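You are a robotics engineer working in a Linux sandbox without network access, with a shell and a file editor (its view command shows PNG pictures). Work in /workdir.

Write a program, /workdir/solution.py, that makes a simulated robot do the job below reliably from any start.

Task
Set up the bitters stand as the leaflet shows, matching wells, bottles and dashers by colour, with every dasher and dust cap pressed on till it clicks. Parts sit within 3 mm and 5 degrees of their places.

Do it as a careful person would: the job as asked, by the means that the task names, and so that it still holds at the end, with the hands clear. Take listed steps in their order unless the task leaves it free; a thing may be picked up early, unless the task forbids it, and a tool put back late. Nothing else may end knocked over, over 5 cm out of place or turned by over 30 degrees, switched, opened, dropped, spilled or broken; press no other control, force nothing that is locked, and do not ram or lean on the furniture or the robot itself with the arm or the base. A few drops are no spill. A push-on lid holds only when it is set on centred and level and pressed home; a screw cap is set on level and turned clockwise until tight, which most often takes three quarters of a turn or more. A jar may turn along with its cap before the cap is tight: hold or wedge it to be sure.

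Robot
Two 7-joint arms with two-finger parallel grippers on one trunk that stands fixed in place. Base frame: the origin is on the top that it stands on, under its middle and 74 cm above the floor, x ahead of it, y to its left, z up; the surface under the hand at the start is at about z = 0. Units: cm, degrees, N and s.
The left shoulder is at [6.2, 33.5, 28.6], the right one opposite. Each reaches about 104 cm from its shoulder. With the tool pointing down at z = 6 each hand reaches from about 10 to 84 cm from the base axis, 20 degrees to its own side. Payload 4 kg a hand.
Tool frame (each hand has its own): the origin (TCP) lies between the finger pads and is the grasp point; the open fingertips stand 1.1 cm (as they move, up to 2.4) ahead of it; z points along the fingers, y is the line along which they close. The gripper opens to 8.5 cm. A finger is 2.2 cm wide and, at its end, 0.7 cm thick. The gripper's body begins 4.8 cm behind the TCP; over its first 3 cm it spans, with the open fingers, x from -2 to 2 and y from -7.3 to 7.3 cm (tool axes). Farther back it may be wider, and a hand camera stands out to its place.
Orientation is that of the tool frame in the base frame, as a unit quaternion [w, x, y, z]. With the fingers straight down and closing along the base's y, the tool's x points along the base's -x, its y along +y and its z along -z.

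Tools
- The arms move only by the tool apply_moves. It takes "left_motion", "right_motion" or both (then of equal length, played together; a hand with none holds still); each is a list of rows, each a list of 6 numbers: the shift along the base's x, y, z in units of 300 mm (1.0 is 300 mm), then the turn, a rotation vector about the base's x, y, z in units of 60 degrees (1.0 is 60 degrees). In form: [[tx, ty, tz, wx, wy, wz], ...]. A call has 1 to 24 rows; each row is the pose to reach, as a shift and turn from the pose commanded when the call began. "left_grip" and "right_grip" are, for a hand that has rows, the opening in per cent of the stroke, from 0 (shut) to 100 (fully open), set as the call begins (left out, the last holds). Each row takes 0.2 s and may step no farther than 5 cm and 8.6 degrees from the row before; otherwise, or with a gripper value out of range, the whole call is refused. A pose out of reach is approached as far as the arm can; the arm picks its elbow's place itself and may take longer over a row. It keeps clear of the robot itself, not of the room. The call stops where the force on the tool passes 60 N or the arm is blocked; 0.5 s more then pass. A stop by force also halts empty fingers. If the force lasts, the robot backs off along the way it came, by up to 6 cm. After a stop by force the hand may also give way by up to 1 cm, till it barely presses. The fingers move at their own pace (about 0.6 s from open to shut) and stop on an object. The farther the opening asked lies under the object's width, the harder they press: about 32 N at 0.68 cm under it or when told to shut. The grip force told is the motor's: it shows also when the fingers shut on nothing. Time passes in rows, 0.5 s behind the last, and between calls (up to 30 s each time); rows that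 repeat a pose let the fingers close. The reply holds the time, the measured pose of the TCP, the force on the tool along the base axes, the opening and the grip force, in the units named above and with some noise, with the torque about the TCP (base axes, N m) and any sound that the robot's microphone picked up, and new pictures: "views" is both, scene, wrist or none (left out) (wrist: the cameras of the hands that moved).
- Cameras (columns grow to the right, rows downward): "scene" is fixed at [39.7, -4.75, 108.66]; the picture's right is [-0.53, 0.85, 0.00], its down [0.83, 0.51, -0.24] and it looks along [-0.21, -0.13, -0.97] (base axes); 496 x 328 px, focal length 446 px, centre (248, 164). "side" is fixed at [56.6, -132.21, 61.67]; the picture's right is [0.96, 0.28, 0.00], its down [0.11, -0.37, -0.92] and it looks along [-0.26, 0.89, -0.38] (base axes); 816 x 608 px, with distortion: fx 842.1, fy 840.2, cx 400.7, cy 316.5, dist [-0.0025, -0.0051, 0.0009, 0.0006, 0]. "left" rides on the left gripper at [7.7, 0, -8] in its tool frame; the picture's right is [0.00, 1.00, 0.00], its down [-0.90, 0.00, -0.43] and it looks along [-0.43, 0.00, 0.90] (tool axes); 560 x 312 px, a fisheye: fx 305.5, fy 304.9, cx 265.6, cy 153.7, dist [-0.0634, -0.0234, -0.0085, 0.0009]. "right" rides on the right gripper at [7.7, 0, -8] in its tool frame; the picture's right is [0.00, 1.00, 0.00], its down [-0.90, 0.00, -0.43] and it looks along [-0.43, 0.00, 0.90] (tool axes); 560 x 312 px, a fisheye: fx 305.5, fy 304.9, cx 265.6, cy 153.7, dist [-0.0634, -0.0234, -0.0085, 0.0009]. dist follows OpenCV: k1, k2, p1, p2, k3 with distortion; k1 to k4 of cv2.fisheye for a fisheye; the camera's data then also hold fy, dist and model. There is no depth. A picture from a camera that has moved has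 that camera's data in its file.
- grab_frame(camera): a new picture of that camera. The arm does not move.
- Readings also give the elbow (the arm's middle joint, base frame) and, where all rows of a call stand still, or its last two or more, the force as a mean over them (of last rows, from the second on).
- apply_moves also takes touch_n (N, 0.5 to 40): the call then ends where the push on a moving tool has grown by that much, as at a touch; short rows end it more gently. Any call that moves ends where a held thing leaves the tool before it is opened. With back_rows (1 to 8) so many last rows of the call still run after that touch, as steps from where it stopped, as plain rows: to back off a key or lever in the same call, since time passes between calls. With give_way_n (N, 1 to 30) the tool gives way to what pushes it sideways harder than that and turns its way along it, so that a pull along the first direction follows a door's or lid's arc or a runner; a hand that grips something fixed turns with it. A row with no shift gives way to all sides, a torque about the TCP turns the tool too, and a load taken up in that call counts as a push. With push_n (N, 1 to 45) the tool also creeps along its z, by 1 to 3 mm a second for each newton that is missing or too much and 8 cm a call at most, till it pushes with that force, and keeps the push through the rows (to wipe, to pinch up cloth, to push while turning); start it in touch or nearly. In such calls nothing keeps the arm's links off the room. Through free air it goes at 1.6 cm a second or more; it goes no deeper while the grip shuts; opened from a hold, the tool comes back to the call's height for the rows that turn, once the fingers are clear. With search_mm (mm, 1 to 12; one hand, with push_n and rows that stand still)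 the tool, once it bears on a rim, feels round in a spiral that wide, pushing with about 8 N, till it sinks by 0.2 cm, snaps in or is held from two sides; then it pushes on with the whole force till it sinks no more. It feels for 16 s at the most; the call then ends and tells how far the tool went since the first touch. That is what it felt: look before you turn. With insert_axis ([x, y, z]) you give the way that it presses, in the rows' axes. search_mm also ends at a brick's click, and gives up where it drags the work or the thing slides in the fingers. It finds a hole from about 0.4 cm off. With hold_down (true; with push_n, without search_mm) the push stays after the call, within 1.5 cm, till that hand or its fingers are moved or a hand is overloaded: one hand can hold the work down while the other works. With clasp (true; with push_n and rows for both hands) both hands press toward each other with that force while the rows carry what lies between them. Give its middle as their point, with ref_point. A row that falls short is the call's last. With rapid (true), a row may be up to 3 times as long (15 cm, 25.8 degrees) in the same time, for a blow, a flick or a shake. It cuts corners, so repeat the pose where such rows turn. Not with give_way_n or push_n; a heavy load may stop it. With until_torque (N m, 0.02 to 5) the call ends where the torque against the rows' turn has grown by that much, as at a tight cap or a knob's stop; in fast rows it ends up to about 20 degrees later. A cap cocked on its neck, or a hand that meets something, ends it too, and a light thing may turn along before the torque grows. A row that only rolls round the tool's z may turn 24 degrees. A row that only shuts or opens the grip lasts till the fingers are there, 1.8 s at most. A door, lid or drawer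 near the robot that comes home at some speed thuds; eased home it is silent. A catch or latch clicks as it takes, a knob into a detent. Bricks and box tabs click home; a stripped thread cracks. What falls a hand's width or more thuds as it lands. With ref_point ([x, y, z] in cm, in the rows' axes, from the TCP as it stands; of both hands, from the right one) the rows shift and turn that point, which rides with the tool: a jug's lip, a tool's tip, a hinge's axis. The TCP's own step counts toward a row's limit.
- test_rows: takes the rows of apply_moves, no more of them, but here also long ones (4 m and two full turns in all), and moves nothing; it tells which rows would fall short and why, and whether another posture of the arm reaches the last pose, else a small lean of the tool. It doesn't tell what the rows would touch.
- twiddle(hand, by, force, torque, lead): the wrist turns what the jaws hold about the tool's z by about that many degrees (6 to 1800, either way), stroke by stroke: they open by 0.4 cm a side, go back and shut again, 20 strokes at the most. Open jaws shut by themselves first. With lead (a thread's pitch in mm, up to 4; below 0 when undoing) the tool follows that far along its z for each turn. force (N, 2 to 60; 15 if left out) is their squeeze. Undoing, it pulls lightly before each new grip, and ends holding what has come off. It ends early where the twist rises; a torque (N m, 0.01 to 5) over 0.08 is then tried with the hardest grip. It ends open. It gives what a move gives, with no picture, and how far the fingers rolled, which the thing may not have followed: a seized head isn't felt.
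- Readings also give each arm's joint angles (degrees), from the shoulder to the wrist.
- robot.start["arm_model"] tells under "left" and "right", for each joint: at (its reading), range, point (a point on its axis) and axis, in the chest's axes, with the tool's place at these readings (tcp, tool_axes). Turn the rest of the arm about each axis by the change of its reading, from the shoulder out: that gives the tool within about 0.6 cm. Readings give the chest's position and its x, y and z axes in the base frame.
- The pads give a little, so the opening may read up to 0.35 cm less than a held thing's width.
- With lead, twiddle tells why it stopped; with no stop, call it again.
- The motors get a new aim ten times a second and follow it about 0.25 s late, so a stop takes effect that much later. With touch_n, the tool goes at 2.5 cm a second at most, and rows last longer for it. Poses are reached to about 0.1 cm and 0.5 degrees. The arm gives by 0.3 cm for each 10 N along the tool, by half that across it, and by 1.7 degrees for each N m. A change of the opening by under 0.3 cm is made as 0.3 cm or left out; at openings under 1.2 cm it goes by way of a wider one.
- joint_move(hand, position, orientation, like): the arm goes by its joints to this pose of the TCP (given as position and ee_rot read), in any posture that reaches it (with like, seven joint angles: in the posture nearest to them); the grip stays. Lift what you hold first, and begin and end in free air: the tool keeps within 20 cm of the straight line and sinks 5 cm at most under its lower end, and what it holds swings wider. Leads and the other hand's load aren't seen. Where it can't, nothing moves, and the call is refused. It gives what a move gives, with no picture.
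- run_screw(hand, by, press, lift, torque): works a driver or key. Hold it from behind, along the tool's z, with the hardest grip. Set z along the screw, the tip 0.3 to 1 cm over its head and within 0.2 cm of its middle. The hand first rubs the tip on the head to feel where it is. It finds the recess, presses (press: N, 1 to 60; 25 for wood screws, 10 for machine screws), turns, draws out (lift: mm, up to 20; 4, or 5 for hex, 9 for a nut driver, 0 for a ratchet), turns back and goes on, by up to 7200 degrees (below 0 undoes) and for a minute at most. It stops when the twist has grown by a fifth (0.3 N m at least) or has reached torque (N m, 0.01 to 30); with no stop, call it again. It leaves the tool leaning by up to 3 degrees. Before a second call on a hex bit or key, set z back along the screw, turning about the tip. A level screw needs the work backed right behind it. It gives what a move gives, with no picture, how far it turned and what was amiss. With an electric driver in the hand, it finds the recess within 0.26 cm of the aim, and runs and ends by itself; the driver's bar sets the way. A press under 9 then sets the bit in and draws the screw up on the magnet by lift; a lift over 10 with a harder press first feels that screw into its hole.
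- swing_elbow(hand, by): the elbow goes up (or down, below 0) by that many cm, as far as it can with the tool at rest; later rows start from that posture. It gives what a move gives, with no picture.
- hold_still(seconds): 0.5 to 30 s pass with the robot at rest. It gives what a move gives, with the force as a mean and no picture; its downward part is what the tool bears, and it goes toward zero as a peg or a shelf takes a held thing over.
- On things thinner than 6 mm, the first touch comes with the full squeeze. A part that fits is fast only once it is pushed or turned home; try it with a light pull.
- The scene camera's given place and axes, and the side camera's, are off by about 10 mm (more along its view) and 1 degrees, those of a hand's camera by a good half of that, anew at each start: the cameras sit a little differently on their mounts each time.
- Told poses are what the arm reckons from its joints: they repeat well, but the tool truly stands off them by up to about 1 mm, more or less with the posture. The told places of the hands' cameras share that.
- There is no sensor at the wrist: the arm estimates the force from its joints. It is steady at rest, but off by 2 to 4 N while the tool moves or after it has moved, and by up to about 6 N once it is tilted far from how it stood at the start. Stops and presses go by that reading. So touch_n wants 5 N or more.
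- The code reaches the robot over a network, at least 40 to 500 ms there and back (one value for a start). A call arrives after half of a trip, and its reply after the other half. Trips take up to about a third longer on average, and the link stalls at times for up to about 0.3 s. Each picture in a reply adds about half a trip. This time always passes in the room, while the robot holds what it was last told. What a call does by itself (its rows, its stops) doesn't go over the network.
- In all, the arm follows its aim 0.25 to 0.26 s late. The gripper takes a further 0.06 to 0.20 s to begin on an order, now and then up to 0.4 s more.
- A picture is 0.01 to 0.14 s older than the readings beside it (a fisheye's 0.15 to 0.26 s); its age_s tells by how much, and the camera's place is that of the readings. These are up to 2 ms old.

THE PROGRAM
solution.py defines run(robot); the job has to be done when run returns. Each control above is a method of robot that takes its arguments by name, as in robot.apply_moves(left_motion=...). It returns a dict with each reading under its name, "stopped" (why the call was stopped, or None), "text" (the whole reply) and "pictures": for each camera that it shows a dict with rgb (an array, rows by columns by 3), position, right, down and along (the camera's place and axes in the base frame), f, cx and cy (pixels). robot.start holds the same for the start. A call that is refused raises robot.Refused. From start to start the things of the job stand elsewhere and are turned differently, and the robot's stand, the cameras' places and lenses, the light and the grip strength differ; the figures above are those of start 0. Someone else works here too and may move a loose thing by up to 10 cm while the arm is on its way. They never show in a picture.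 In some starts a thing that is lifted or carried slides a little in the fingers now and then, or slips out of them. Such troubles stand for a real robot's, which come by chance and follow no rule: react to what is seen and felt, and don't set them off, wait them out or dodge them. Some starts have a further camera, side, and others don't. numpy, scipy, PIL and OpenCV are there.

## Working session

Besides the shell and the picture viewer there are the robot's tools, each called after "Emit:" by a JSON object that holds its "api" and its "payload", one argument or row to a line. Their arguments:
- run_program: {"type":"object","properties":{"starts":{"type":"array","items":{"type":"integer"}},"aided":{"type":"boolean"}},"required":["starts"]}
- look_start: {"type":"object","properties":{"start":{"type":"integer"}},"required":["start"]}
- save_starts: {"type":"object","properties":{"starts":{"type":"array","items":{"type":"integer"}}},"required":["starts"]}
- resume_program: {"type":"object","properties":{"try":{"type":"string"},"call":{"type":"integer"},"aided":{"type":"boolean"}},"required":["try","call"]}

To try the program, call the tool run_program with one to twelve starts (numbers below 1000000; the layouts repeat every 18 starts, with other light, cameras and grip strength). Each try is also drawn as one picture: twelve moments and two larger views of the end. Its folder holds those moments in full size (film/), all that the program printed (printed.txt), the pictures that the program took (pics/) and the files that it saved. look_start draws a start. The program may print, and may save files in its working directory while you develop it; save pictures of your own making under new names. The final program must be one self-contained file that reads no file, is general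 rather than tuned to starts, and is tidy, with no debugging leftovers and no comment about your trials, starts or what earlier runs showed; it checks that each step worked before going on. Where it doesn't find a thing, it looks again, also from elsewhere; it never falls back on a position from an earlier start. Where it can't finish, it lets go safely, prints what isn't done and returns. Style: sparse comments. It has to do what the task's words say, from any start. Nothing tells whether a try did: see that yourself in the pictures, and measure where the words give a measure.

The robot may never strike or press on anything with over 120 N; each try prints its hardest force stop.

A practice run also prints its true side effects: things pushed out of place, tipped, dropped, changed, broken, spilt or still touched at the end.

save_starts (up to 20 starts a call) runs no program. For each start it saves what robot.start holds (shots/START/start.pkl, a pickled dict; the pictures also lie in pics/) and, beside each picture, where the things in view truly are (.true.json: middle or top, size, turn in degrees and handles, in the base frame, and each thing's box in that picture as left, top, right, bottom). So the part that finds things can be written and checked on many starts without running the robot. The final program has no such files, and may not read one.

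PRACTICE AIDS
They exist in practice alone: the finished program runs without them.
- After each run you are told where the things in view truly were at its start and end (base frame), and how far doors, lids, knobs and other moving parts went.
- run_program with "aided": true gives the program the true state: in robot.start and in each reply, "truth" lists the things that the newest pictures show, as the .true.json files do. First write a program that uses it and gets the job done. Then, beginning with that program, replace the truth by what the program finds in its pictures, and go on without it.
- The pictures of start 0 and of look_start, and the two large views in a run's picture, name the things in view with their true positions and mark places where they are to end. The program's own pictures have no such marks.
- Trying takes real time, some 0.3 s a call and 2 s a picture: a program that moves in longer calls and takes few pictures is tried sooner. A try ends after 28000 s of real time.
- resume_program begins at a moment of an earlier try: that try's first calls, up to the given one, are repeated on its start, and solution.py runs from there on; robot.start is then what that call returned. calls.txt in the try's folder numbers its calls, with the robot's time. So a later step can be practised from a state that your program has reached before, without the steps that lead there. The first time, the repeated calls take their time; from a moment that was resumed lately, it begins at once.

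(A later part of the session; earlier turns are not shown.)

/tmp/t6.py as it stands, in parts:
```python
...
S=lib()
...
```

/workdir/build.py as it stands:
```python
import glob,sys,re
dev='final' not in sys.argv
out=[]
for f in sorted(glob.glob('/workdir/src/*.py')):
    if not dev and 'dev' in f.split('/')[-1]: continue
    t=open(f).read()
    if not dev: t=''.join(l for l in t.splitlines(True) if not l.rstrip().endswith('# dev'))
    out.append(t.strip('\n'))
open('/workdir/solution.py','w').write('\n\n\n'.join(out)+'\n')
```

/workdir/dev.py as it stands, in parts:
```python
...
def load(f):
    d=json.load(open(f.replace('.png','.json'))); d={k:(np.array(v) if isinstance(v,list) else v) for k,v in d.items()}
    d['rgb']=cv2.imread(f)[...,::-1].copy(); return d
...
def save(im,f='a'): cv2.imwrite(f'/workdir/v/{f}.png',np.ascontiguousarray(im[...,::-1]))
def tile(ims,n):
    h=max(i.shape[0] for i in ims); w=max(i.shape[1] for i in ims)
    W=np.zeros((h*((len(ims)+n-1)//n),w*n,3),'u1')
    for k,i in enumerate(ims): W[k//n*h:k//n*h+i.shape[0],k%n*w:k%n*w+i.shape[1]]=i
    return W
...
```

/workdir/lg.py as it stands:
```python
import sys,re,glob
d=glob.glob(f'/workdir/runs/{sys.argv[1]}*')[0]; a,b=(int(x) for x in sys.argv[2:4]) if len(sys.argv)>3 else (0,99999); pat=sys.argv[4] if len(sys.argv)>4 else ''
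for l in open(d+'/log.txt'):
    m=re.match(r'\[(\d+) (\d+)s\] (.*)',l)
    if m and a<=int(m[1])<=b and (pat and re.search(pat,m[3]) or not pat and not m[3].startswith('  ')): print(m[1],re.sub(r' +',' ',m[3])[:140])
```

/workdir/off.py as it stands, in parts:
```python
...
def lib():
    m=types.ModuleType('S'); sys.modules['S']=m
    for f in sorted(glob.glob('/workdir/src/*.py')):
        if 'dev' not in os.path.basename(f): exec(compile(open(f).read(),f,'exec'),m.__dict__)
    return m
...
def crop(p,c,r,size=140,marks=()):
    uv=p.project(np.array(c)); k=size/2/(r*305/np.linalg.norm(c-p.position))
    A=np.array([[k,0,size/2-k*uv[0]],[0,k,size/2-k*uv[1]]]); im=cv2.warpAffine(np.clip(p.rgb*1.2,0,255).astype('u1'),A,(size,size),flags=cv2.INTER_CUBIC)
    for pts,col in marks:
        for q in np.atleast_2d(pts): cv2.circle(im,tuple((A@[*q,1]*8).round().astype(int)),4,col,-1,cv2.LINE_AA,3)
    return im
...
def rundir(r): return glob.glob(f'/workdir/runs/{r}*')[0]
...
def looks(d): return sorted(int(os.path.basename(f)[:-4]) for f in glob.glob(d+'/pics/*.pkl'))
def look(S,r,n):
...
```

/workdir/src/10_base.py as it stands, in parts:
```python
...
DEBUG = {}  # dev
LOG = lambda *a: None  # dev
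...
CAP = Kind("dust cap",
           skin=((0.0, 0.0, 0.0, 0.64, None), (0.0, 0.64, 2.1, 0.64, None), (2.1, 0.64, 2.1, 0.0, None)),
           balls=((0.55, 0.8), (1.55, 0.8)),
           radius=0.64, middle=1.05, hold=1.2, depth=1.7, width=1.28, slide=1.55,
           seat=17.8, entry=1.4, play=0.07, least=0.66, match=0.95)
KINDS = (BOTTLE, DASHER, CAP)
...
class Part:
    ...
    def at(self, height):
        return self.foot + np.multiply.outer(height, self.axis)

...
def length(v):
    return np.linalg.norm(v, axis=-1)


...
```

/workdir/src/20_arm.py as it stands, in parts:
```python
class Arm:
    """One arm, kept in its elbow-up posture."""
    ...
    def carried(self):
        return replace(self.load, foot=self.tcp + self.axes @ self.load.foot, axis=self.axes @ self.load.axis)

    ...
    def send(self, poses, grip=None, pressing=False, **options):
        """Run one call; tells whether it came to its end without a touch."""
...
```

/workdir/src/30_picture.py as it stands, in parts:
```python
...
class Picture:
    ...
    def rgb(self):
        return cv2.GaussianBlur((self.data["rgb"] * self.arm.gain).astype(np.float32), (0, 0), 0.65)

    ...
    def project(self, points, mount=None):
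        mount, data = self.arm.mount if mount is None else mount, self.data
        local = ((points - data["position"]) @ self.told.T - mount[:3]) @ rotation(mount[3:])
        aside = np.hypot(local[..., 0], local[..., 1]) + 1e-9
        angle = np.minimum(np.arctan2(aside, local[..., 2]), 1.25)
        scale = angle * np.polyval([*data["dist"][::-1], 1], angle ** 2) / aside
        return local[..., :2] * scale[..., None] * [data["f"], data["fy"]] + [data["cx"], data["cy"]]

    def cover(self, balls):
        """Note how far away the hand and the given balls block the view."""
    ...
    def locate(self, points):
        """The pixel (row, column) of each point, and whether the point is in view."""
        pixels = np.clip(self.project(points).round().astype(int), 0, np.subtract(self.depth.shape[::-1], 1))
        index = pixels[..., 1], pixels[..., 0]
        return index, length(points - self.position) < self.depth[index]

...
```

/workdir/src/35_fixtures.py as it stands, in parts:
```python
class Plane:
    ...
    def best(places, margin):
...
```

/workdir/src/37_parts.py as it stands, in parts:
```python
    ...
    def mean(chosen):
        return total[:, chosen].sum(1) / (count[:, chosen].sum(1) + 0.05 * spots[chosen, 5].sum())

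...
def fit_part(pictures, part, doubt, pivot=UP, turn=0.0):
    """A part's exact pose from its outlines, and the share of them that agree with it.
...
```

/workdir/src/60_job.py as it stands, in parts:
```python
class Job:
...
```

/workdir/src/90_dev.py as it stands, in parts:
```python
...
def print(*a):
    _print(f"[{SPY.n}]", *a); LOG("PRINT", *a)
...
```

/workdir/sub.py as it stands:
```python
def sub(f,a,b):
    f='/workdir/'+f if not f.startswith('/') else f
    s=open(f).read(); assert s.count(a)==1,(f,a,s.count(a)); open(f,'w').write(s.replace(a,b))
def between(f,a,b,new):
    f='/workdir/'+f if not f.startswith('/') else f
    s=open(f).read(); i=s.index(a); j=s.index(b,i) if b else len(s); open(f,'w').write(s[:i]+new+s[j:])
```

```bash
cd /workdir && cat > /tmp/e8.py <<'E'
from sub import *
between('src/37_parts.py','''    pixels = picture.project(cap.at(CAP.height)''','def fit_part(pictures','''    pixels = picture.project(cap.at(CAP.height) + np.multiply.outer([0.15, 0.5], spokes))
    middle, rim = cv2.remap(picture.rgb.mean(-1), pixels.astype(np.float32), None, cv2.INTER_LINEAR) + 2
    DEBUG["bore"] = view @ cap.axis, np.percentile(rim, 25) / middle.mean(), middle.mean()  # dev
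    LOG("bore", np.round(DEBUG["bore"], 2))  # dev
    return view @ cap.axis > 0.5 and np.percentile(rim, 25) > 1.4 * middle.mean()


''')
E
./py /tmp/e8.py; cat /tmp/all6.sh; ./py lg.py 030_start65 190 206; ./py lg.py 030_start64 430 442;  ./py lg.py 030_start61 298 308; for s in 54 58 60 61 63 64 65; do ./py lg.py 030_start$s 0 9999 "pick|feel" | awk -v s=$s '/pick/{if(n>1)print s,p,"|",n,last; p=$3" "$4" "$5; n=0} /feel/{n++; last=$3" "$4" "$5" "$6} END{if(n>1)print s,p,n,last}'; done
```

```text
(timeout 570 python3 /tmp/t6.py 18 19 20 21 22 23 24 25 26 > /tmp/o1 2>&1 &  timeout 570 python3 /tmp/t6.py 27 28 29 30 31 32 33 34 35 > /tmp/o2 2>&1; wait); cat /tmp/o1 /tmp/o2 | cut -c1-220
191 track yellow bottle [ 0.02 -0.02 0.05] 0.88 0.52
192 grip 2.41 43.9 [ 6.17 0.04 11.6 ]
199 load [ 1.19 -0.03 2.11] 0.0 0.72 2.26
201 load [ 0.03 -0. -0.05] 0.0 0.69 2.26
201 fit_stand [ 33.6 -9.88 262.6 ] 48 0.96
203 apply_moves stopped in row 13 (left hand): the held thing left the tool; the commanded pose is now the measured one
203 PRINT Setback: the yellow bottle slipped out of the fingers.
435 pick black dust cap right [ 67.5 10.2 2.8 60. -15. ] 3.5 9.9
436 track black dust cap [-0.04 -0.12 -0.01] 0.85 0.98
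439 track black dust cap [ 0. 0.01 -0.02] 0.24 0.51
439 bore [ 0.61 1.03 81.11]
440 grip 0.0 23.1 [0.29 0.02 2.83]
441 PRINT Setback: the fingers did not close on the black dust cap.
303 pick yellow dasher right [ 15.8 -28.5 2.7 172.5 -45. ] 4.8 6.0
304 track yellow dasher [ 0.11 0.14 -0.03] 0.51 0.66
307 track yellow dasher [-0. -0. 0.] 0.09 0.36
307 PRINT Setback: the yellow dasher is not between the fingers.
54 yellow dasher right | 2 [-0.09 0.09] dz 0.14
54 red dasher left | 2 [0.09 0.09] dz 0.09
58 green dasher right | 2 [-0.13 0. ] dz
58 yellow dasher right | 2 [-0.13 0. ] dz
58 red dasher left | 2 [-0.13 0. ] dz
60 green dasher right | 2 [-0.09 0.09] dz 0.08
61 red dasher left | 2 [-0.13 0.03] dz 0.05
61 green dasher left | 2 [-0.11 -0.07] dz 0.12
63 yellow dasher left | 2 [-0.09 -0.09] dz 0.12
64 green dasher left | 2 [-0.09 -0.09] dz 0.14
64 yellow dasher left | 2 [-0.03 -0.13] dz 0.15
64 purple dasher right | 2 [ 0.09 -0.09] dz
65 red dasher left | 2 [-0.09 -0.09] dz 0.08
```

```bash
cd /workdir && cat py; sed -i 's/python3/\/workdir\/py/g' /tmp/all6.sh; cat /tmp/t6.py; bash /tmp/all6.sh
```

```text
#!/bin/bash
PYTHONPATH=$PYTHONPATH:/workdir exec python3 "$@"
import sys; sys.path.insert(0,'/workdir')
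from off import *
import io,contextlib
S=lib()
starts=[int(a) for a in sys.argv[1:]] or sorted(RUNS)
E=[]; M=[]
S.LOG=lambda *a: M.append(a)
for s in starts:
    arms,P,T=calibrated(S,s); TP=true_parts(S,T)
    room=S.Room(list(arms.values())); room.stand=place(T,'bitters stand'); room.leaflet=place(T,'leaflet')
    def cover():
        balls=np.vstack([room.fixtures()]+[p.balls() for p in room.parts]+[S.chain(a.shoulder*[1,1,0],a.shoulder,5.6) for a in room.arms])
        for p in P: p.cover(balls)
        return balls
    t0=time.time(); o=io.StringIO(); msg=[]
    with contextlib.redirect_stdout(o):
        for kind in (S.BOTTLE,S.DASHER,S.CAP):
            if kind is S.CAP:
                room.block=S.find_block(P,[p for p in room.parts if p.kind is S.DASHER and p.upright and p.foot[2]>.3])
                B=place(T,'drying block'); msg.append('block %s'%(None if room.block is None else ((room.block-B+90)%180-90).round(1)))
            balls=cover()
            for c in (S.COLOURS if kind is not S.CAP else ['black']):
                found=S.find_parts(P,kind,c,balls,4 if kind is S.CAP else 1)
                room.parts+=found
    for q in TP:
        c=[p for p in room.parts if p.kind is q.kind and p.colour==q.colour]
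        if not c: msg.append(f'MISSING {q}'); continue
        p=min(c,key=lambda p:S.length(p.at(p.kind.middle)-q.at(q.kind.middle))); e=S.length(p.at(p.kind.middle)-q.at(q.kind.middle)); a=np.degrees(np.arccos(min(1,abs(p.axis@q.axis))))
        if p.axis@q.axis<-.5: q.foot,q.axis=q.at(5.9),-q.axis; e=S.length(p.centre-q.centre)
        if abs(p.foot[2]-q.foot[2])>.25: msg.append(f'{q} z {p.foot[2]:.2f} for {q.foot[2]}')
        if e>0.4 or a>5: msg.append(f'{q} {q.foot.round(1)} err {e:.2f} {a:.0f}')
    mer={}
    for a in M:
        if a[0]=='  ':
            ok=any(q.kind.name==a[1] and q.colour==a[2] and S.length(q.centre[:2]-a[3])<2 for q in TP)
            m=max((float(o.split()[1])+2*float(o.split()[2]))/3 for o in a[4]); mer.setdefault((a[1][:3],ok),[]).append(m); ok and mer.setdefault((a[1][:3]+'W',ok),[]).append(max(float(o.split()[3]) for o in a[4]))
    if len(starts)<5: [print(a[1:]) for a in M if a[0]=="  "]; print([(str(q),q.foot) for q in TP if q.kind is S.DASHER])
    M.clear(); msg.append(' '.join(f"{k}{'+' if ok else '-'}{(min if ok else max)(v):.2f}" for (k,ok),v in sorted(mer.items())))
    e=S.Eyes(None,room); [e.shows(P,S.Part(S.BOTTLE,c,room.seat(S.BOTTLE,c))) for c in S.COLOURS]; msg.append('empty %.2f'%max(a[2]+a[3] for a in M)); M.clear()
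    print(s,'t %.0f'%(time.time()-t0),len(TP),len(room.parts),'; '.join(msg))
    open(f'/tmp/log{s}','w').write(o.getvalue())

Traceback (most recent call last):
  File "/tmp/t6.py", line 35, in <module>
    ok=any(q.kind.name==a[1] and q.colour==a[2] and S.length(q.centre[:2]-a[3])<2 for q in TP)
  File "/tmp/t6.py", line 35, in <genexpr>
    ok=any(q.kind.name==a[1] and q.colour==a[2] and S.length(q.centre[:2]-a[3])<2 for q in TP)
                                                             ~~~~~~~~~~~~^~~~~
ValueError: operands could not be broadcast together with shapes (2,) (3,) 
Traceback (most recent call last):
  File "/tmp/t6.py", line 35, in <module>
    ok=any(q.kind.name==a[1] and q.colour==a[2] and S.length(q.centre[:2]-a[3])<2 for q in TP)
  File "/tmp/t6.py", line 35, in <genexpr>
    ok=any(q.kind.name==a[1] and q.colour==a[2] and S.length(q.centre[:2]-a[3])<2 for q in TP)
                                                             ~~~~~~~~~~~~^~~~~
ValueError: operands could not be broadcast together with shapes (2,) (3,) 
```

```bash
cd /workdir && ./py - <<'E'
from sub import *
between('/tmp/t6.py',"            ok=any(q.kind","    if len(starts)<5","""            ok=min((S.length(q.foot[:2]-a[3][:2]),i) for i,q in enumerate(TP) if q.kind.name==a[1] and q.colour==a[2])
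            sc,ag,w=map(float,a[4].split()); m=(sc+2*ag)/3
            if ok[0]<1.2: best[ok[1]]=max(best.get(ok[1],(0,)),(m,a[1][:3]))
            elif ok[0]>4: mer.setdefault((a[1][:3],False),[]).append(m)
    for m,k in best.values(): mer.setdefault((k,True),[]).append(m)
""")
sub('/tmp/t6.py','    mer={}','    mer={}; best={}')
E
bash /tmp/all6.sh
```

```text
18 t 20 12 12 block [ 0.1 -0.  -1. ]; yellow dasher z 0.59 for 0.0; yellow dasher [ 40.1 -47.6   0. ] err 0.60 0; bot-0.41 bot+0.71 das-0.27 das+0.78 dus-0.54 dus+0.78; empty -0.01
19 t 22 12 12 block [0.2 0.2 0. ]; bot-0.33 bot+0.57 das-0.26 das+0.76 dus-0.44 dus+0.80; empty -0.01
20 t 22 12 12 block [0.1 0.2 0. ]; bot-0.28 bot+0.71 das+0.72 dus-0.60 dus+0.87; empty 0.01
21 t 24 12 12 block [0.1 0.2 0. ]; bot-0.37 bot+0.61 das+0.71 dus-0.56 dus+0.85; empty -0.03
22 t 24 12 12 block [0.1 0.1 0. ]; bot-0.34 bot+0.69 das+0.65 dus-0.47 dus+0.79; empty -0.04
23 t 26 12 12 block [0.1 0.1 0. ]; bot-0.39 bot+0.77 das+0.78 dus-0.66 dus+0.89; empty -0.04
24 t 24 12 12 block [0.1 0.2 0. ]; bot-0.35 bot+0.56 das+0.69 dus-0.50 dus+0.73; empty -0.02
25 t 22 12 12 block [0.1 0.1 0. ]; bot-0.35 bot+0.71 das-0.29 das+0.69 dus-0.58 dus+0.82; empty -0.02
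26 t 25 12 12 block [ 0.1 -0.   1. ]; bot+0.69 das+0.66 dus-0.52 dus+0.85; empty -0.01
27 t 22 12 12 block [0.1 0.2 0. ]; bot-0.36 bot+0.62 das+0.72 dus-0.49 dus+0.79; empty -0.06
28 t 21 12 12 block [0.  0.1 0. ]; red dasher z 0.04 for 0.6; red dasher [50.2 -5.4  0.6] err 0.68 0; bot-0.38 bot+0.65 das+0.61 dus-0.56 dus+0.67; empty -0.01
29 t 21 12 12 block [-0.1  0.1 -1. ]; black dust cap [ 42.3 -42.6   0. ] err 0.40 0; bot-0.31 bot+0.71 das+0.64 dus-0.51 dus+0.80; empty -0.01
30 t 24 12 12 block [0.2 0.1 0. ]; bot-0.32 bot+0.63 das-0.41 das+0.70 dus-0.46 dus+0.74; empty -0.02
31 t 23 12 12 block [0.2 0.1 0. ]; bot-0.37 bot+0.72 das-0.55 das+0.77 dus-0.66 dus+0.88; empty -0.03
32 t 23 12 12 block [0.4 0.3 0. ]; bot-0.39 bot+0.73 das+0.69 dus-0.57 dus+0.82; empty -0.04
33 t 23 12 12 block [0.2 0.1 0. ]; bot-0.36 bot+0.65 das+0.73 dus-0.42 dus+0.81; empty 0.01
34 t 25 12 12 block [0.1 0.1 0. ]; bot-0.31 bot+0.68 das+0.69 dus-0.54 dus+0.70; empty -0.01
35 t 24 12 12 block [ 0.3  0.3 -1. ]; bot-0.34 bot+0.67 das-0.34 das+0.67 dus-0.54 dus+0.69; empty -0.07
```

```bash
cd /workdir && grep -h "dust cap" /dev/null; cat > scen/drops.py <<'E'
DROP = {}
_follow, _carry = Arm.follow, Job.carry
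def carry(job, arm, poses, rise):
    if not DROP:
        rng = DROP["rng"] = np.random.default_rng(int(SPY.start["pictures"]["left"]["rgb"].sum()))
        for k in KINDS: DROP[k] = int(rng.integers(0, 4))
    k = arm.load.kind
    DROP["armed"] = rise > 4 and DROP[k] == 0
    DROP[k] -= rise > 4
    DROP["rows"] = int(DROP["rng"].integers(2, 24))
    pose = _carry(job, arm, poses, rise)
    if DROP["armed"]: let_go(arm)
    return pose
def let_go(arm):
    DROP["armed"] = False
    print("INJECT", arm.load, arm.carried().foot.round(1))
    load, arm.load = arm.load, None
    arm.send(np.array([arm.pose] * 3), grip=load.width + 1.2, pressing=True)
    arm.load = load
    arm.send(np.array([arm.pose] * 4), grip=0, pressing=True)
def follow(arm, path, grip=None, **options):
    if DROP.get("armed") and arm.load:
        if len(path) > DROP["rows"]:
            _follow(arm, path[:DROP["rows"] + 1], grip, **options); let_go(arm)
        DROP["rows"] -= len(path)
    return _follow(arm, path, grip, **options)
Arm.follow, Job.carry = follow, carry
E
cp scen/drops.py src/95_dev_scenario.py; python3 build.py
```

```text
(no output)
```

Emit:
{"api": "run_program", "payload": {
  "starts": [55,56,57,59,62,66,67,68]
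}}

```text
start 55: the program ran to its end; ended at 1050 s after 572 calls; force stops 0; side effects: none; picture: runs/031_start55/film.png
truly, at the start (base frame, cm): bitters stand middle [36.3, 3.6, 2.1], turned -88.0 degrees; red bitters bottle middle [15.3, 9.8, 6.8], turned 122.0 degrees; green bitters bottle middle [26.4, 32.5, 6.8], turned 2.0 degrees; yellow bitters bottle middle [16.5, 18.6, 6.8], turned -1.0 degrees; purple bitters bottle middle [27.5, 23.7, 6.8], turned -34.0 degrees; red dasher middle [26.5, -16.2, 3.0], turned 30.0 degrees; dust cap middle [44.2, -22.0, 1.1], turned 70.0 degrees; green dasher middle [28.4, -9.3, 3.0], turned -94.0 degrees; dust cap middle [28.2, -35.9, 1.1], turned 5.0 degrees; yellow dasher middle [8.1, -20.8, 3.0], turned 32.0 degrees; dust cap middle [49.3, -17.9, 1.1], turned -148.0 degrees; purple dasher middle [17.0, -7.6, 3.6], turned 92.0 degrees; dust cap middle [40.7, -18.6, 1.1], turned 34.0 degrees; leaflet middle [58.2, 14.4, 13.3], turned -83.0 degrees; nozzle middle [36.3, -48.6, 2.5], turned 172.0 degrees; nozzle rest middle [36.3, -49.5, 0.7], turned -90.0 degrees
truly, at the end (base frame, cm): bitters stand middle [36.3, 3.6, 2.1], turned -88.0 degrees; red bitters bottle middle [35.9, 14.6, 8.0], turned 122.0 degrees; green bitters bottle middle [36.2, 7.3, 8.0], turned 1.0 degrees; yellow bitters bottle middle [36.4, -0.1, 8.0], turned -2.0 degrees; purple bitters bottle middle [36.7, -7.4, 8.0], turned -31.0 degrees; red dasher middle [35.9, 14.6, 16.3], turned 45.0 degrees; dust cap middle [36.2, 7.3, 18.9], turned 69.0 degrees; green dasher middle [36.2, 7.3, 16.3], turned -109.0 degrees; dust cap middle [36.4, -0.1, 18.9], turned 6.0 degrees; yellow dasher middle [36.4, -0.1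, 16.3], turned 48.0 degrees; dust cap middle [36.7, -7.4, 18.9], turned -155.0 degrees; purple dasher middle [36.7, -7.4, 16.3], turned 92.0 degrees; dust cap middle [35.9, 14.6, 18.9], turned 33.0 degrees
[175] INJECT yellow bottle [25.4 10.2  9.7]
[177] Setback: the yellow bottle slipped out of the fingers.
[278] INJECT purple dasher [36.8 -7.5 20.1]
[280] Setback: the purple dasher slipped out of the fingers.
[445] INJECT black dust cap [42.7 -6.5 24.7]
[447] Setback: the black dust cap slipped out of the fingers.
[572] end: home 12, sim 1050s real 1092s cpu 143s

start 56: the program ran to its end; ended at 1301 s after 714 calls; force stops 0; side effects: none; picture: runs/031_start56/film.png
truly, at the start (base frame, cm): bitters stand middle [39.9, -2.1, 2.1], turned 90.0 degrees; red bitters bottle middle [28.3, 5.6, 6.8], turned 19.0 degrees; green bitters bottle middle [36.5, 23.6, 6.8], turned -39.0 degrees; yellow bitters bottle middle [14.8, 20.4, 6.8], turned 63.0 degrees; purple bitters bottle middle [24.5, 15.8, 6.8], turned 35.0 degrees; red dasher middle [8.7, -20.8, 3.0], turned 108.0 degrees; dust cap middle [27.3, -16.0, 1.1], turned 77.0 degrees; green dasher middle [25.3, -7.5, 3.0], turned 15.0 degrees; dust cap middle [42.8, -31.2, 1.1], turned 54.0 degrees; yellow dasher middle [15.6, -32.7, 3.0], turned -167.0 degrees; dust cap middle [41.0, -20.5, 1.1], turned 104.0 degrees; purple dasher middle [16.2, -13.3, 3.0], turned 33.0 degrees; dust cap middle [33.3, -29.2, 1.1], turned -86.0 degrees; leaflet middle [58.6, -5.5, 13.3], turned -85.0 degrees; drying block middle [22.3, -27.0, 1.0], turned -90.0 degrees; blue button middle [27.6, -54.0, 0.9], turned -90.0 degrees
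truly, at the end (base frame, cm): bitters stand middle [39.9, -2.1, 2.1], turned 90.0 degrees; red bitters bottle middle [39.9, -13.3, 8.0], turned 12.0 degrees; green bitters bottle middle [39.8, -5.7, 8.0], turned -25.0 degrees; yellow bitters bottle middle [39.9, 1.6, 8.0], turned 62.0 degrees; purple bitters bottle middle [39.9, 9.1, 8.0], turned 35.0 degrees; red dasher middle [39.9, -13.3, 16.3], turned 107.0 degrees; dust cap middle [39.9, 9.1, 18.9], turned 106.0 degrees; green dasher middle [39.8, -5.7, 16.3], turned -123.0 degrees; dust cap middle [39.9, -13.3, 18.9], turned 55.0 degrees; yellow dasher middle [39.9, 1.6, 16.3], turned -122.0 degrees; dust cap middle [39.9, 1.6, 18.9], turned 78.0 degrees; purple dasher middle [39.9, 9.1, 16.3], turned 33.0 degrees; dust cap middle [39.8, -5.7, 18.9], turned -86.0 degrees
[125] INJECT red bottle [28.9  4.7  9.7]
[127] Setback: the red bottle slipped out of the fingers.
[223] Setback: the purple bottle slipped out of the fingers.
[228] Setback: the right arm did not get there: stopped in row 2 (right hand): the held thing left the tool; the commanded pose is now the measured one.
[329] INJECT green dasher [36.9 -6.2 20.2]
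[331] Setback: the green dasher slipped out of the fingers.
[602] INJECT black dust cap [ 41.  -20.5  15.2]
[604] Setback: the black dust cap slipped out of the fingers.
[714] end: home 12, sim 1300s real 1295s cpu 176s

start 57: the program ran to its end; ended at 1218 s after 593 calls; force stops 0; side effects: none; picture: runs/031_start57/film.png
truly, at the start (base frame, cm): bitters stand middle [32.0, -3.2, 2.1], turned -88.0 degrees; red bitters bottle middle [12.8, 13.1, 6.8], turned 125.0 degrees; green bitters bottle middle [26.7, 33.0, 6.8], turned 97.0 degrees; yellow bitters bottle middle [8.5, 24.3, 6.8], turned -171.0 degrees; purple bitters bottle middle [39.3, 19.9, 6.8], turned -46.0 degrees; red dasher middle [29.1, -22.8, 3.0], turned -155.0 degrees; dust cap middle [41.7, -18.9, 1.1], turned 123.0 degrees; green dasher middle [21.3, -9.8, 3.0], turned 75.0 degrees; dust cap middle [39.3, -36.8, 1.1], turned -154.0 degrees; yellow dasher middle [30.4, -34.9, 1.3], turned -91.0 degrees; dust cap middle [51.2, -22.6, 1.1], turned -123.0 degrees; purple dasher middle [16.1, -18.4, 3.0], turned 147.0 degrees; dust cap middle [37.4, -27.3, 1.1], turned -175.0 degrees; leaflet middle [58.5, 3.0, 13.3], turned -95.0 degrees; nozzle middle [36.3, -58.6, 2.5], turned 172.0 degrees; nozzle rest middle [36.3, -59.5, 0.7], turned -90.0 degrees
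truly, at the end (base frame, cm): bitters stand middle [32.0, -3.2, 2.1], turned -88.0 degrees; red bitters bottle middle [31.6, 7.9, 8.0], turned 126.0 degrees; green bitters bottle middle [31.9, 0.5, 8.0], turned 97.0 degrees; yellow bitters bottle middle [32.1, -6.9, 8.0], turned -171.0 degrees; purple bitters bottle middle [32.6, -14.3, 8.0], turned -58.0 degrees; red dasher middle [31.6, 7.9, 16.3], turned -143.0 degrees; dust cap middle [31.6, 7.9, 18.9], turned 111.0 degrees; green dasher middle [31.9, 0.5, 16.3], turned 74.0 degrees; dust cap middle [32.1, -6.9, 18.9], turned -139.0 degrees; yellow dasher middle [32.1, -6.9, 16.3], turned 34.0 degrees; dust cap middle [32.6, -14.3, 18.9], turned -63.0 degrees; purple dasher middle [32.6, -14.3, 16.3], turned 147.0 degrees; dust cap middle [31.9, 0.5, 18.9], turned -177.0 degrees
[124] INJECT purple bottle [ 32.5 -14.2   9.7]
[126] Setback: the purple bottle slipped out of the fingers.
[321] INJECT red dasher [31.5  8.  20.2]
[323] Setback: the red dasher slipped out of the fingers.
[429] INJECT black dust cap [ 41.6 -18.9  23.7]
[431] Setback: the black dust cap slipped out of the fingers.
[593] end: home 12, sim 1217s real 1177s cpu 132s

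start 59: the program ran to its end; ended at 1621 s after 832 calls; force stops 0; side effects: none; picture: runs/031_start59/film.png
truly, at the start (base frame, cm): bitters stand middle [39.4, 5.3, 2.1], turned -88.0 degrees; red bitters bottle middle [15.6, 29.6, 6.8], turned -131.0 degrees; green bitters bottle middle [32.8, 44.6, 6.8], turned -107.0 degrees; yellow bitters bottle middle [24.2, 38.2, 6.8], turned -70.0 degrees; purple bitters bottle middle [27.2, 16.2, 6.8], turned 5.0 degrees; red dasher middle [12.4, -10.7, 3.0], turned 161.0 degrees; dust cap middle [40.9, -22.3, 1.1], turned 98.0 degrees; green dasher middle [29.2, -7.1, 3.0], turned 142.0 degrees; dust cap middle [30.1, -15.6, 1.1], turned 93.0 degrees; yellow dasher middle [13.4, -21.2, 3.0], turned -20.0 degrees; dust cap middle [35.9, -21.6, 1.1], turned -171.0 degrees; purple dasher middle [30.6, -0.1, 3.0], turned -82.0 degrees; dust cap middle [48.1, -20.5, 1.1], turned 171.0 degrees; leaflet middle [59.3, 8.4, 13.3], turned -85.0 degrees; drying block middle [22.3, -17.0, 1.0], turned -90.0 degrees; nozzle middle [36.3, -48.6, 2.5], turned 172.0 degrees
truly, at the end (base frame, cm): bitters stand middle [39.4, 5.3, 2.1], turned -88.0 degrees; red bitters bottle middle [39.0, 16.4, 8.0], turned -173.0 degrees; green bitters bottle middle [39.2, 9.1, 8.0], turned -107.0 degrees; yellow bitters bottle middle [38.4, 4.4, 11.0], turned -47.0 degrees; purple bitters bottle middle [39.7, -5.7, 8.0], turned 5.0 degrees; red dasher middle [12.4, -10.7, 3.0], turned 161.0 degrees; dust cap middle [40.9, -22.3, 1.1], turned 98.0 degrees; green dasher middle [29.2, -7.1, 3.0], turned 142.0 degrees; dust cap middle [30.1, -15.6, 1.1], turned 93.0 degrees; yellow dasher middle [13.4,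 -21.2, 3.0], turned -20.0 degrees; dust cap middle [35.9, -21.6, 1.1], turned -171.0 degrees; purple dasher middle [30.6, -0.1, 3.0], turned -82.0 degrees; dust cap middle [48.1, -20.5, 1.1], turned 171.0 degrees
[178] INJECT yellow bottle [38.3  4.4 21.3]
[180] Setback: the yellow bottle slipped out of the fingers.
[312] Setback: a bottle is missing.
[406] Setback: a bottle is missing.
[513] Setback: a bottle is missing.
[634] Setback: a bottle is missing.
[735] Setback: a bottle is missing.
[829] Setback: a bottle is missing.
[832] Not done: the bottle for the yellow well.
[832] Not done: the dasher for the red well.
[832] Not done: the dasher for the green well.
[832] Not done: the dasher for the yellow well.
[832] Not done: the dasher for the purple well.
[832] Not done: the dust cap for the red well.
[832] Not done: the dust cap for the green well.
[832] Not done: the dust cap for the yellow well.
[832] Not done: the dust cap for the purple well.
[832] end: home 3, sim 1621s real 1517s cpu 369s

start 62: the program ran to its end; ended at 1047 s after 626 calls; force stops 0; side effects: none; picture: runs/031_start62/film.png
truly, at the start (base frame, cm): bitters stand middle [36.4, -9.4, 2.1], turned -102.0 degrees; red bitters bottle middle [18.0, 12.1, 6.8], turned 101.0 degrees; green bitters bottle middle [33.4, 29.5, 6.8], turned -2.0 degrees; yellow bitters bottle middle [18.2, 35.0, 6.8], turned -16.0 degrees; purple bitters bottle middle [34.4, 17.0, 6.8], turned 136.0 degrees; red dasher middle [18.4, -26.3, 3.0], turned -15.0 degrees; dust cap middle [36.5, -27.6, 1.1], turned -44.0 degrees; green dasher middle [25.0, -3.9, 3.0], turned 141.0 degrees; dust cap middle [37.8, -38.3, 1.1], turned -34.0 degrees; yellow dasher middle [28.3, -46.4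, 1.3], turned -163.0 degrees; dust cap middle [42.0, -28.9, 1.1], turned 108.0 degrees; purple dasher middle [22.5, -15.0, 3.0], turned 16.0 degrees; dust cap middle [45.3, -32.9, 1.1], turned -133.0 degrees; leaflet middle [61.3, -7.9, 13.3], turned -92.0 degrees; nozzle middle [36.3, -58.6, 2.5], turned 172.0 degrees; blue button middle [27.6, -54.0, 0.9], turned -90.0 degrees
truly, at the end (base frame, cm): bitters stand middle [36.4, -9.4, 2.1], turned -102.0 degrees; red bitters bottle middle [38.8, 1.4, 8.0], turned 98.0 degrees; green bitters bottle middle [37.2, -5.8, 8.0], turned -21.0 degrees; yellow bitters bottle middle [35.7, -13.1, 8.0], turned 30.0 degrees; purple bitters bottle middle [34.1, -20.3, 8.0], turned 121.0 degrees; red dasher middle [38.8, 1.4, 16.3], turned -15.0 degrees; dust cap middle [34.1, -20.3, 18.9], turned 1.0 degrees; green dasher middle [37.2, -5.8, 16.3], turned 159.0 degrees; dust cap middle [35.7, -13.1, 18.9], turned 14.0 degrees; yellow dasher middle [35.7, -13.1, 16.3], turned 177.0 degrees; dust cap middle [37.2, -5.8, 18.9], turned 109.0 degrees; purple dasher middle [34.1, -20.3, 16.3], turned 18.0 degrees; dust cap middle [38.8, 1.4, 18.9], turned -133.0 degrees
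[150] Setback: the green bottle slipped out of the fingers.
[223] INJECT green bottle [33.  17.2 22.2]
[225] Setback: the green bottle slipped out of the fingers.
[322] INJECT green dasher [37.1 -5.9 20.2]
[324] Setback: the green dasher slipped out of the fingers.
[546] INJECT black dust cap [ 35.5 -13.   24.7]
[548] Setback: the black dust cap slipped out of the fingers.
[626] end: home 12, sim 1047s real 1068s cpu 139s

start 66: the program ran to its end; ended at 2519 s after 1418 calls; force stops 0; side effects: none; picture: runs/031_start66/film.png
truly, at the start (base frame, cm): bitters stand middle [36.0, -15.6, 2.1], turned -84.0 degrees; red bitters bottle middle [11.8, 5.8, 6.8], turned -86.0 degrees; green bitters bottle middle [39.8, 22.5, 6.8], turned -61.0 degrees; yellow bitters bottle middle [12.2, 18.0, 6.8], turned 106.0 degrees; purple bitters bottle middle [26.1, 5.0, 6.8], turned 4.0 degrees; red dasher middle [26.3, -32.8, 1.4], turned -92.0 degrees; dust cap middle [32.9, -41.8, 1.1], turned 75.0 degrees; green dasher middle [28.1, -21.2, 1.4], turned -60.0 degrees; dust cap middle [38.8, -39.8, 1.1], turned 58.0 degrees; yellow dasher middle [28.7, -37.6, 3.0], turned 50.0 degrees; dust cap middle [46.2, -44.7, 1.1], turned -178.0 degrees; purple dasher middle [18.6, -29.4, 3.6], turned 85.0 degrees; dust cap middle [27.3, -49.2, 1.1], turned -24.0 degrees; nozzle middle [36.3, -68.6, 2.5], turned 172.0 degrees; nozzle rest middle [36.3, -69.5, 0.7], turned -90.0 degrees; blue button middle [27.6, -64.0, 0.9], turned -90.0 degrees
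truly, at the end (base frame, cm): bitters stand middle [36.0, -15.6, 2.1], turned -84.0 degrees; red bitters bottle middle [34.9, -4.5, 8.0], turned -86.0 degrees; green bitters bottle middle [35.7, -11.9, 8.0], turned 72.0 degrees; yellow bitters bottle middle [36.4, -19.1, 8.0], turned 106.0 degrees; purple bitters bottle middle [37.3, -26.5, 8.0], turned 3.0 degrees; red dasher middle [34.9, -4.5, 16.3], turned -41.0 degrees; dust cap middle [34.2, -16.8, 5.3], turned 68.0 degrees; green dasher middle [35.7, -11.9, 16.3], turned -112.0 degrees; dust cap middle [35.7, -11.9, 18.9], turned 88.0 degrees; yellow dasher middle [36.4, -19.1, 16.3], turned 51.0 degrees; dust cap middle [36.4, -19.1, 18.9], turned -127.0 degrees; purple dasher middle [37.3, -26.5, 16.3], turned 85.0 degrees; dust cap middle [34.9, -4.5, 18.9], turned -22.0 degrees
[124] INJECT green bottle [39.8 22.5  8.9]
[126] Setback: the green bottle slipped out of the fingers.
[445] INJECT red dasher [34.9 -4.5 20.2]
[447] Setback: the red dasher slipped out of the fingers.
[578] INJECT black dust cap [ 34.2 -16.9  24.7]
[580] Setback: the black dust cap slipped out of the fingers.
[687] Setback: the fingers did not close on the black dust cap.
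[868] Setback: a dust cap is missing.
[970] Setback: a dust cap is missing.
[1080] Setback: a dust cap is missing.
[1189] Setback: a dust cap is missing.
[1296] Setback: a dust cap is missing.
[1415] Setback: a dust cap is missing.
[1418] Not done: the dust cap for the purple well.
[1418] end: home 11, sim 2519s real 2091s cpu 300s

start 67: the program ran to its end; ended at 1247 s after 618 calls; force stops 0; side effects: none; picture: runs/031_start67/film.png
truly, at the start (base frame, cm): bitters stand middle [41.0, 3.8, 2.1], turned -92.0 degrees; red bitters bottle middle [24.7, 28.2, 6.8], turned -90.0 degrees; green bitters bottle middle [30.2, 38.0, 6.8], turned -137.0 degrees; yellow bitters bottle middle [15.3, 28.1, 6.8], turned 150.0 degrees; purple bitters bottle middle [29.3, 15.7, 6.8], turned -171.0 degrees; red dasher middle [10.6, -10.9, 3.6], turned 92.0 degrees; dust cap middle [32.7, -20.4, 1.1], turned 89.0 degrees; green dasher middle [10.2, 0.7, 3.6], turned 92.0 degrees; dust cap middle [21.7, -17.2, 1.1], turned 126.0 degrees; yellow dasher middle [23.1, -34.7, 3.0], turned 146.0 degrees; dust cap middle [36.7, -21.4, 1.1], turned 55.0 degrees; purple dasher middle [20.5, -9.7, 3.0], turned -82.0 degrees; dust cap middle [39.4, -16.8, 1.1], turned -12.0 degrees; nozzle middle [36.3, -48.6, 2.5], turned 172.0 degrees; leaflet middle [60.7, 2.8, 13.3], turned -93.0 degrees; nozzle rest middle [36.3, -49.5, 0.7], turned -90.0 degrees
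truly, at the end (base frame, cm): bitters stand middle [41.0, 3.8, 2.1], turned -92.0 degrees; red bitters bottle middle [41.4, 15.0, 8.0], turned -90.0 degrees; green bitters bottle middle [41.2, 7.5, 8.0], turned -137.0 degrees; yellow bitters bottle middle [40.9, 0.1, 8.0], turned 106.0 degrees; purple bitters bottle middle [40.5, -7.3, 8.0], turned 166.0 degrees; red dasher middle [41.4, 15.0, 16.3], turned 151.0 degrees; dust cap middle [40.5, -7.3, 18.9], turned -103.0 degrees; green dasher middle [41.2, 7.5, 16.3], turned 92.0 degrees; dust cap middle [40.9, 0.1, 18.9], turned 127.0 degrees; yellow dasher middle [40.9, 0.1, 16.3], turned 109.0 degrees; dust cap middle [41.2, 7.5, 18.9], turned 55.0 degrees; purple dasher middle [40.5, -7.3, 16.3], turned -81.0 degrees; dust cap middle [41.4, 15.0, 18.9], turned -13.0 degrees
[121] INJECT purple bottle [40.5 -7.4  9.8]
[123] Setback: the purple bottle slipped out of the fingers.
[332] INJECT yellow dasher [35.3 -8.  20.2]
[334] Setback: the yellow dasher slipped out of the fingers.
[493] INJECT black dust cap [38.6 -5.8 24.6]
[495] Setback: the black dust cap slipped out of the fingers.
[618] end: home 12, sim 1247s real 1173s cpu 132s

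start 68: the program ran to its end; ended at 1927 s after 1023 calls; force stops 0; side effects: none; picture: runs/031_start68/film.png
truly, at the start (base frame, cm): bitters stand middle [32.0, 11.8, 2.1], turned 89.0 degrees; red bitters bottle middle [2.7, 18.4, 6.8], turned 31.0 degrees; green bitters bottle middle [31.9, 39.0, 6.8], turned -139.0 degrees; yellow bitters bottle middle [23.2, 41.7, 6.8], turned -53.0 degrees; purple bitters bottle middle [12.8, 23.0, 6.8], turned 135.0 degrees; red dasher middle [15.1, -15.3, 3.6], turned 84.0 degrees; dust cap middle [35.6, -20.4, 1.1], turned 148.0 degrees; green dasher middle [9.7, 5.4, 3.0], turned 82.0 degrees; dust cap middle [26.4, -12.7, 1.1], turned -126.0 degrees; yellow dasher middle [16.5, -29.4, 1.3], turned 173.0 degrees; dust cap middle [24.4, -3.5, 1.1], turned 68.0 degrees; purple dasher middle [15.7, -9.6, 3.6], turned 84.0 degrees; dust cap middle [35.9, -11.4, 1.1], turned 168.0 degrees; leaflet middle [49.1, 15.7, 13.3], turned -85.0 degrees; drying block middle [15.4, -12.4, 1.0], turned -96.0 degrees; nozzle middle [31.3, -43.6, 2.5], turned 172.0 degrees
truly, at the end (base frame, cm): bitters stand middle [32.0, 11.8, 2.1], turned 89.0 degrees; red bitters bottle middle [31.8, 0.7, 8.0], turned 28.0 degrees; green bitters bottle middle [32.0, 8.1, 8.0], turned -140.0 degrees; yellow bitters bottle middle [32.1, 15.6, 8.0], turned -67.0 degrees; purple bitters bottle middle [32.3, 22.9, 8.0], turned 135.0 degrees; red dasher middle [31.8, 0.7, 16.3], turned 84.0 degrees; dust cap middle [35.6, -20.4, 1.1], turned 148.0 degrees; green dasher middle [4.9, 2.1, 1.4], turned 109.0 degrees; dust cap middle [26.4, -12.7, 1.1], turned -126.0 degrees; yellow dasher middle [32.1, 15.6,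 16.3], turned 40.0 degrees; dust cap middle [24.4, -3.5, 1.1], turned 68.0 degrees; purple dasher middle [32.3, 22.9, 16.3], turned 84.0 degrees; dust cap middle [35.9, -11.4, 1.1], turned 168.0 degrees
[150] INJECT red bottle [31.8  0.8 12.2]
[152] Setback: the red bottle slipped out of the fingers.
[309] INJECT green dasher [ 9.6  5.5 19.2]
[311] Setback: the green dasher slipped out of the fingers.
[506] Setback: a dasher is missing.
[612] Setback: a dasher is missing.
[703] Setback: a dasher is missing.
[808] Setback: a dasher is missing.
[922] Setback: a dasher is missing.
[1020] Setback: a dasher is missing.
[1023] Not done: the dasher for the green well.
[1023] Not done: the dust cap for the red well.
[1023] Not done: the dust cap for the green well.
[1023] Not done: the dust cap for the yellow well.
[1023] Not done: the dust cap for the purple well.
[1023] end: home 7, sim 1927s real 1641s cpu 288s
```

```bash
cd /workdir && ./py lg.py 031_start56 208 232 | cut -c1-130; ./py lg.py 031_start62 138 152 | cut -c1-130; ./py lg.py 031_start66 590 690 "pick|shift|PRINT|track black|grip|stock"| cut -c1-130; cat > /tmp/d1.py <<'E'
from off import *
import sys
S=lib()
def near(r,n0,n1,c,rad,k=6):
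    out=[]
    for n in looks(rundir(r)):
        if n0<=n<=n1:
            p,room=look(S,r,n); p.cover(np.zeros((0,4)))
            if p.locate(np.array(c))[1]:
                im=crop(p,c,rad,180); cv2.putText(im,str(n),(2,12),0,.45,(255,255,0),1); out.append((S.length(p.position-c),im))
    out.sort(key=lambda t:t[0]); out=[o[1] for o in out[:k]]
    return out+[np.zeros((180,180,3),'u1')]*(k-len(out))
if __name__=='__main__':
    save(tile(near('031_start59',180,312,[38.4,4.4,9],11)+near('031_start66',580,870,[34.2,-16.8,5.3],6)+near('031_start68',311,506,[4.9,2.1,1.4],9),6))
E
./py /tmp/d1.py
```

```text
209 feel [0. 0.] dz 0.02 [-1. -0.1 0.8] [0.03 0.04]
213 track green bottle [-0.03 0.01 0.15] 0.53 0.75
217 pick purple bottle right [ 24.5 15.8 13.4 225. 0. ] 4.6 11.1
218 track purple bottle [ 0.01 -0.01 -0.01] 0.68 0.54
221 track purple bottle [0. 0.02 0.03] 0.79 0.56
222 grip 2.31 43.6 [ 0. -0.05 13.36]
223 apply_moves stopped in row 6 (right hand): the held thing left the tool; the commanded pose is now the measured one
223 PRINT Setback: the purple bottle slipped out of the fingers.
227 apply_moves stopped in row 2 (right hand): the held thing left the tool; the commanded pose is now the measured one
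228 PRINT Setback: the right arm did not get there: stopped in row 2 (right hand): the held thing left the tool; the commanded pos
138 track purple bottle [0.07 0.07 0.06] 0.51 0.75
142 pick green bottle left [ 33.5 29.7 13.3 240. -15. ] 4.6 10.3
143 track green bottle [ 0.01 -0.07 -0.05] 0.88 0.76
146 track green bottle [0.01 0.03 0.02] 0.92 0.69
147 grip 2.37 28.0 [ 3.24 -0.01 12.92]
150 apply_moves stopped in row 3 (left hand): the held thing left the tool; the commanded pose is now the measured one
150 PRINT Setback: the green bottle slipped out of the fingers.
609 stock 11 
635 stock 11 
673 stock 11 
681 pick black dust cap right [ 46.2 -44.7 2.9 90. 0. ] 3.5 9.4
682 track black dust cap [-0. -0.02 -0. ] 0.85 0.98
685 track black dust cap [ 0. -0. -0.] 0.08 0.49
686 grip 0.0 23.4 [-0.03 -0.04 2.92]
687 PRINT Setback: the fingers did not close on the black dust cap.
```

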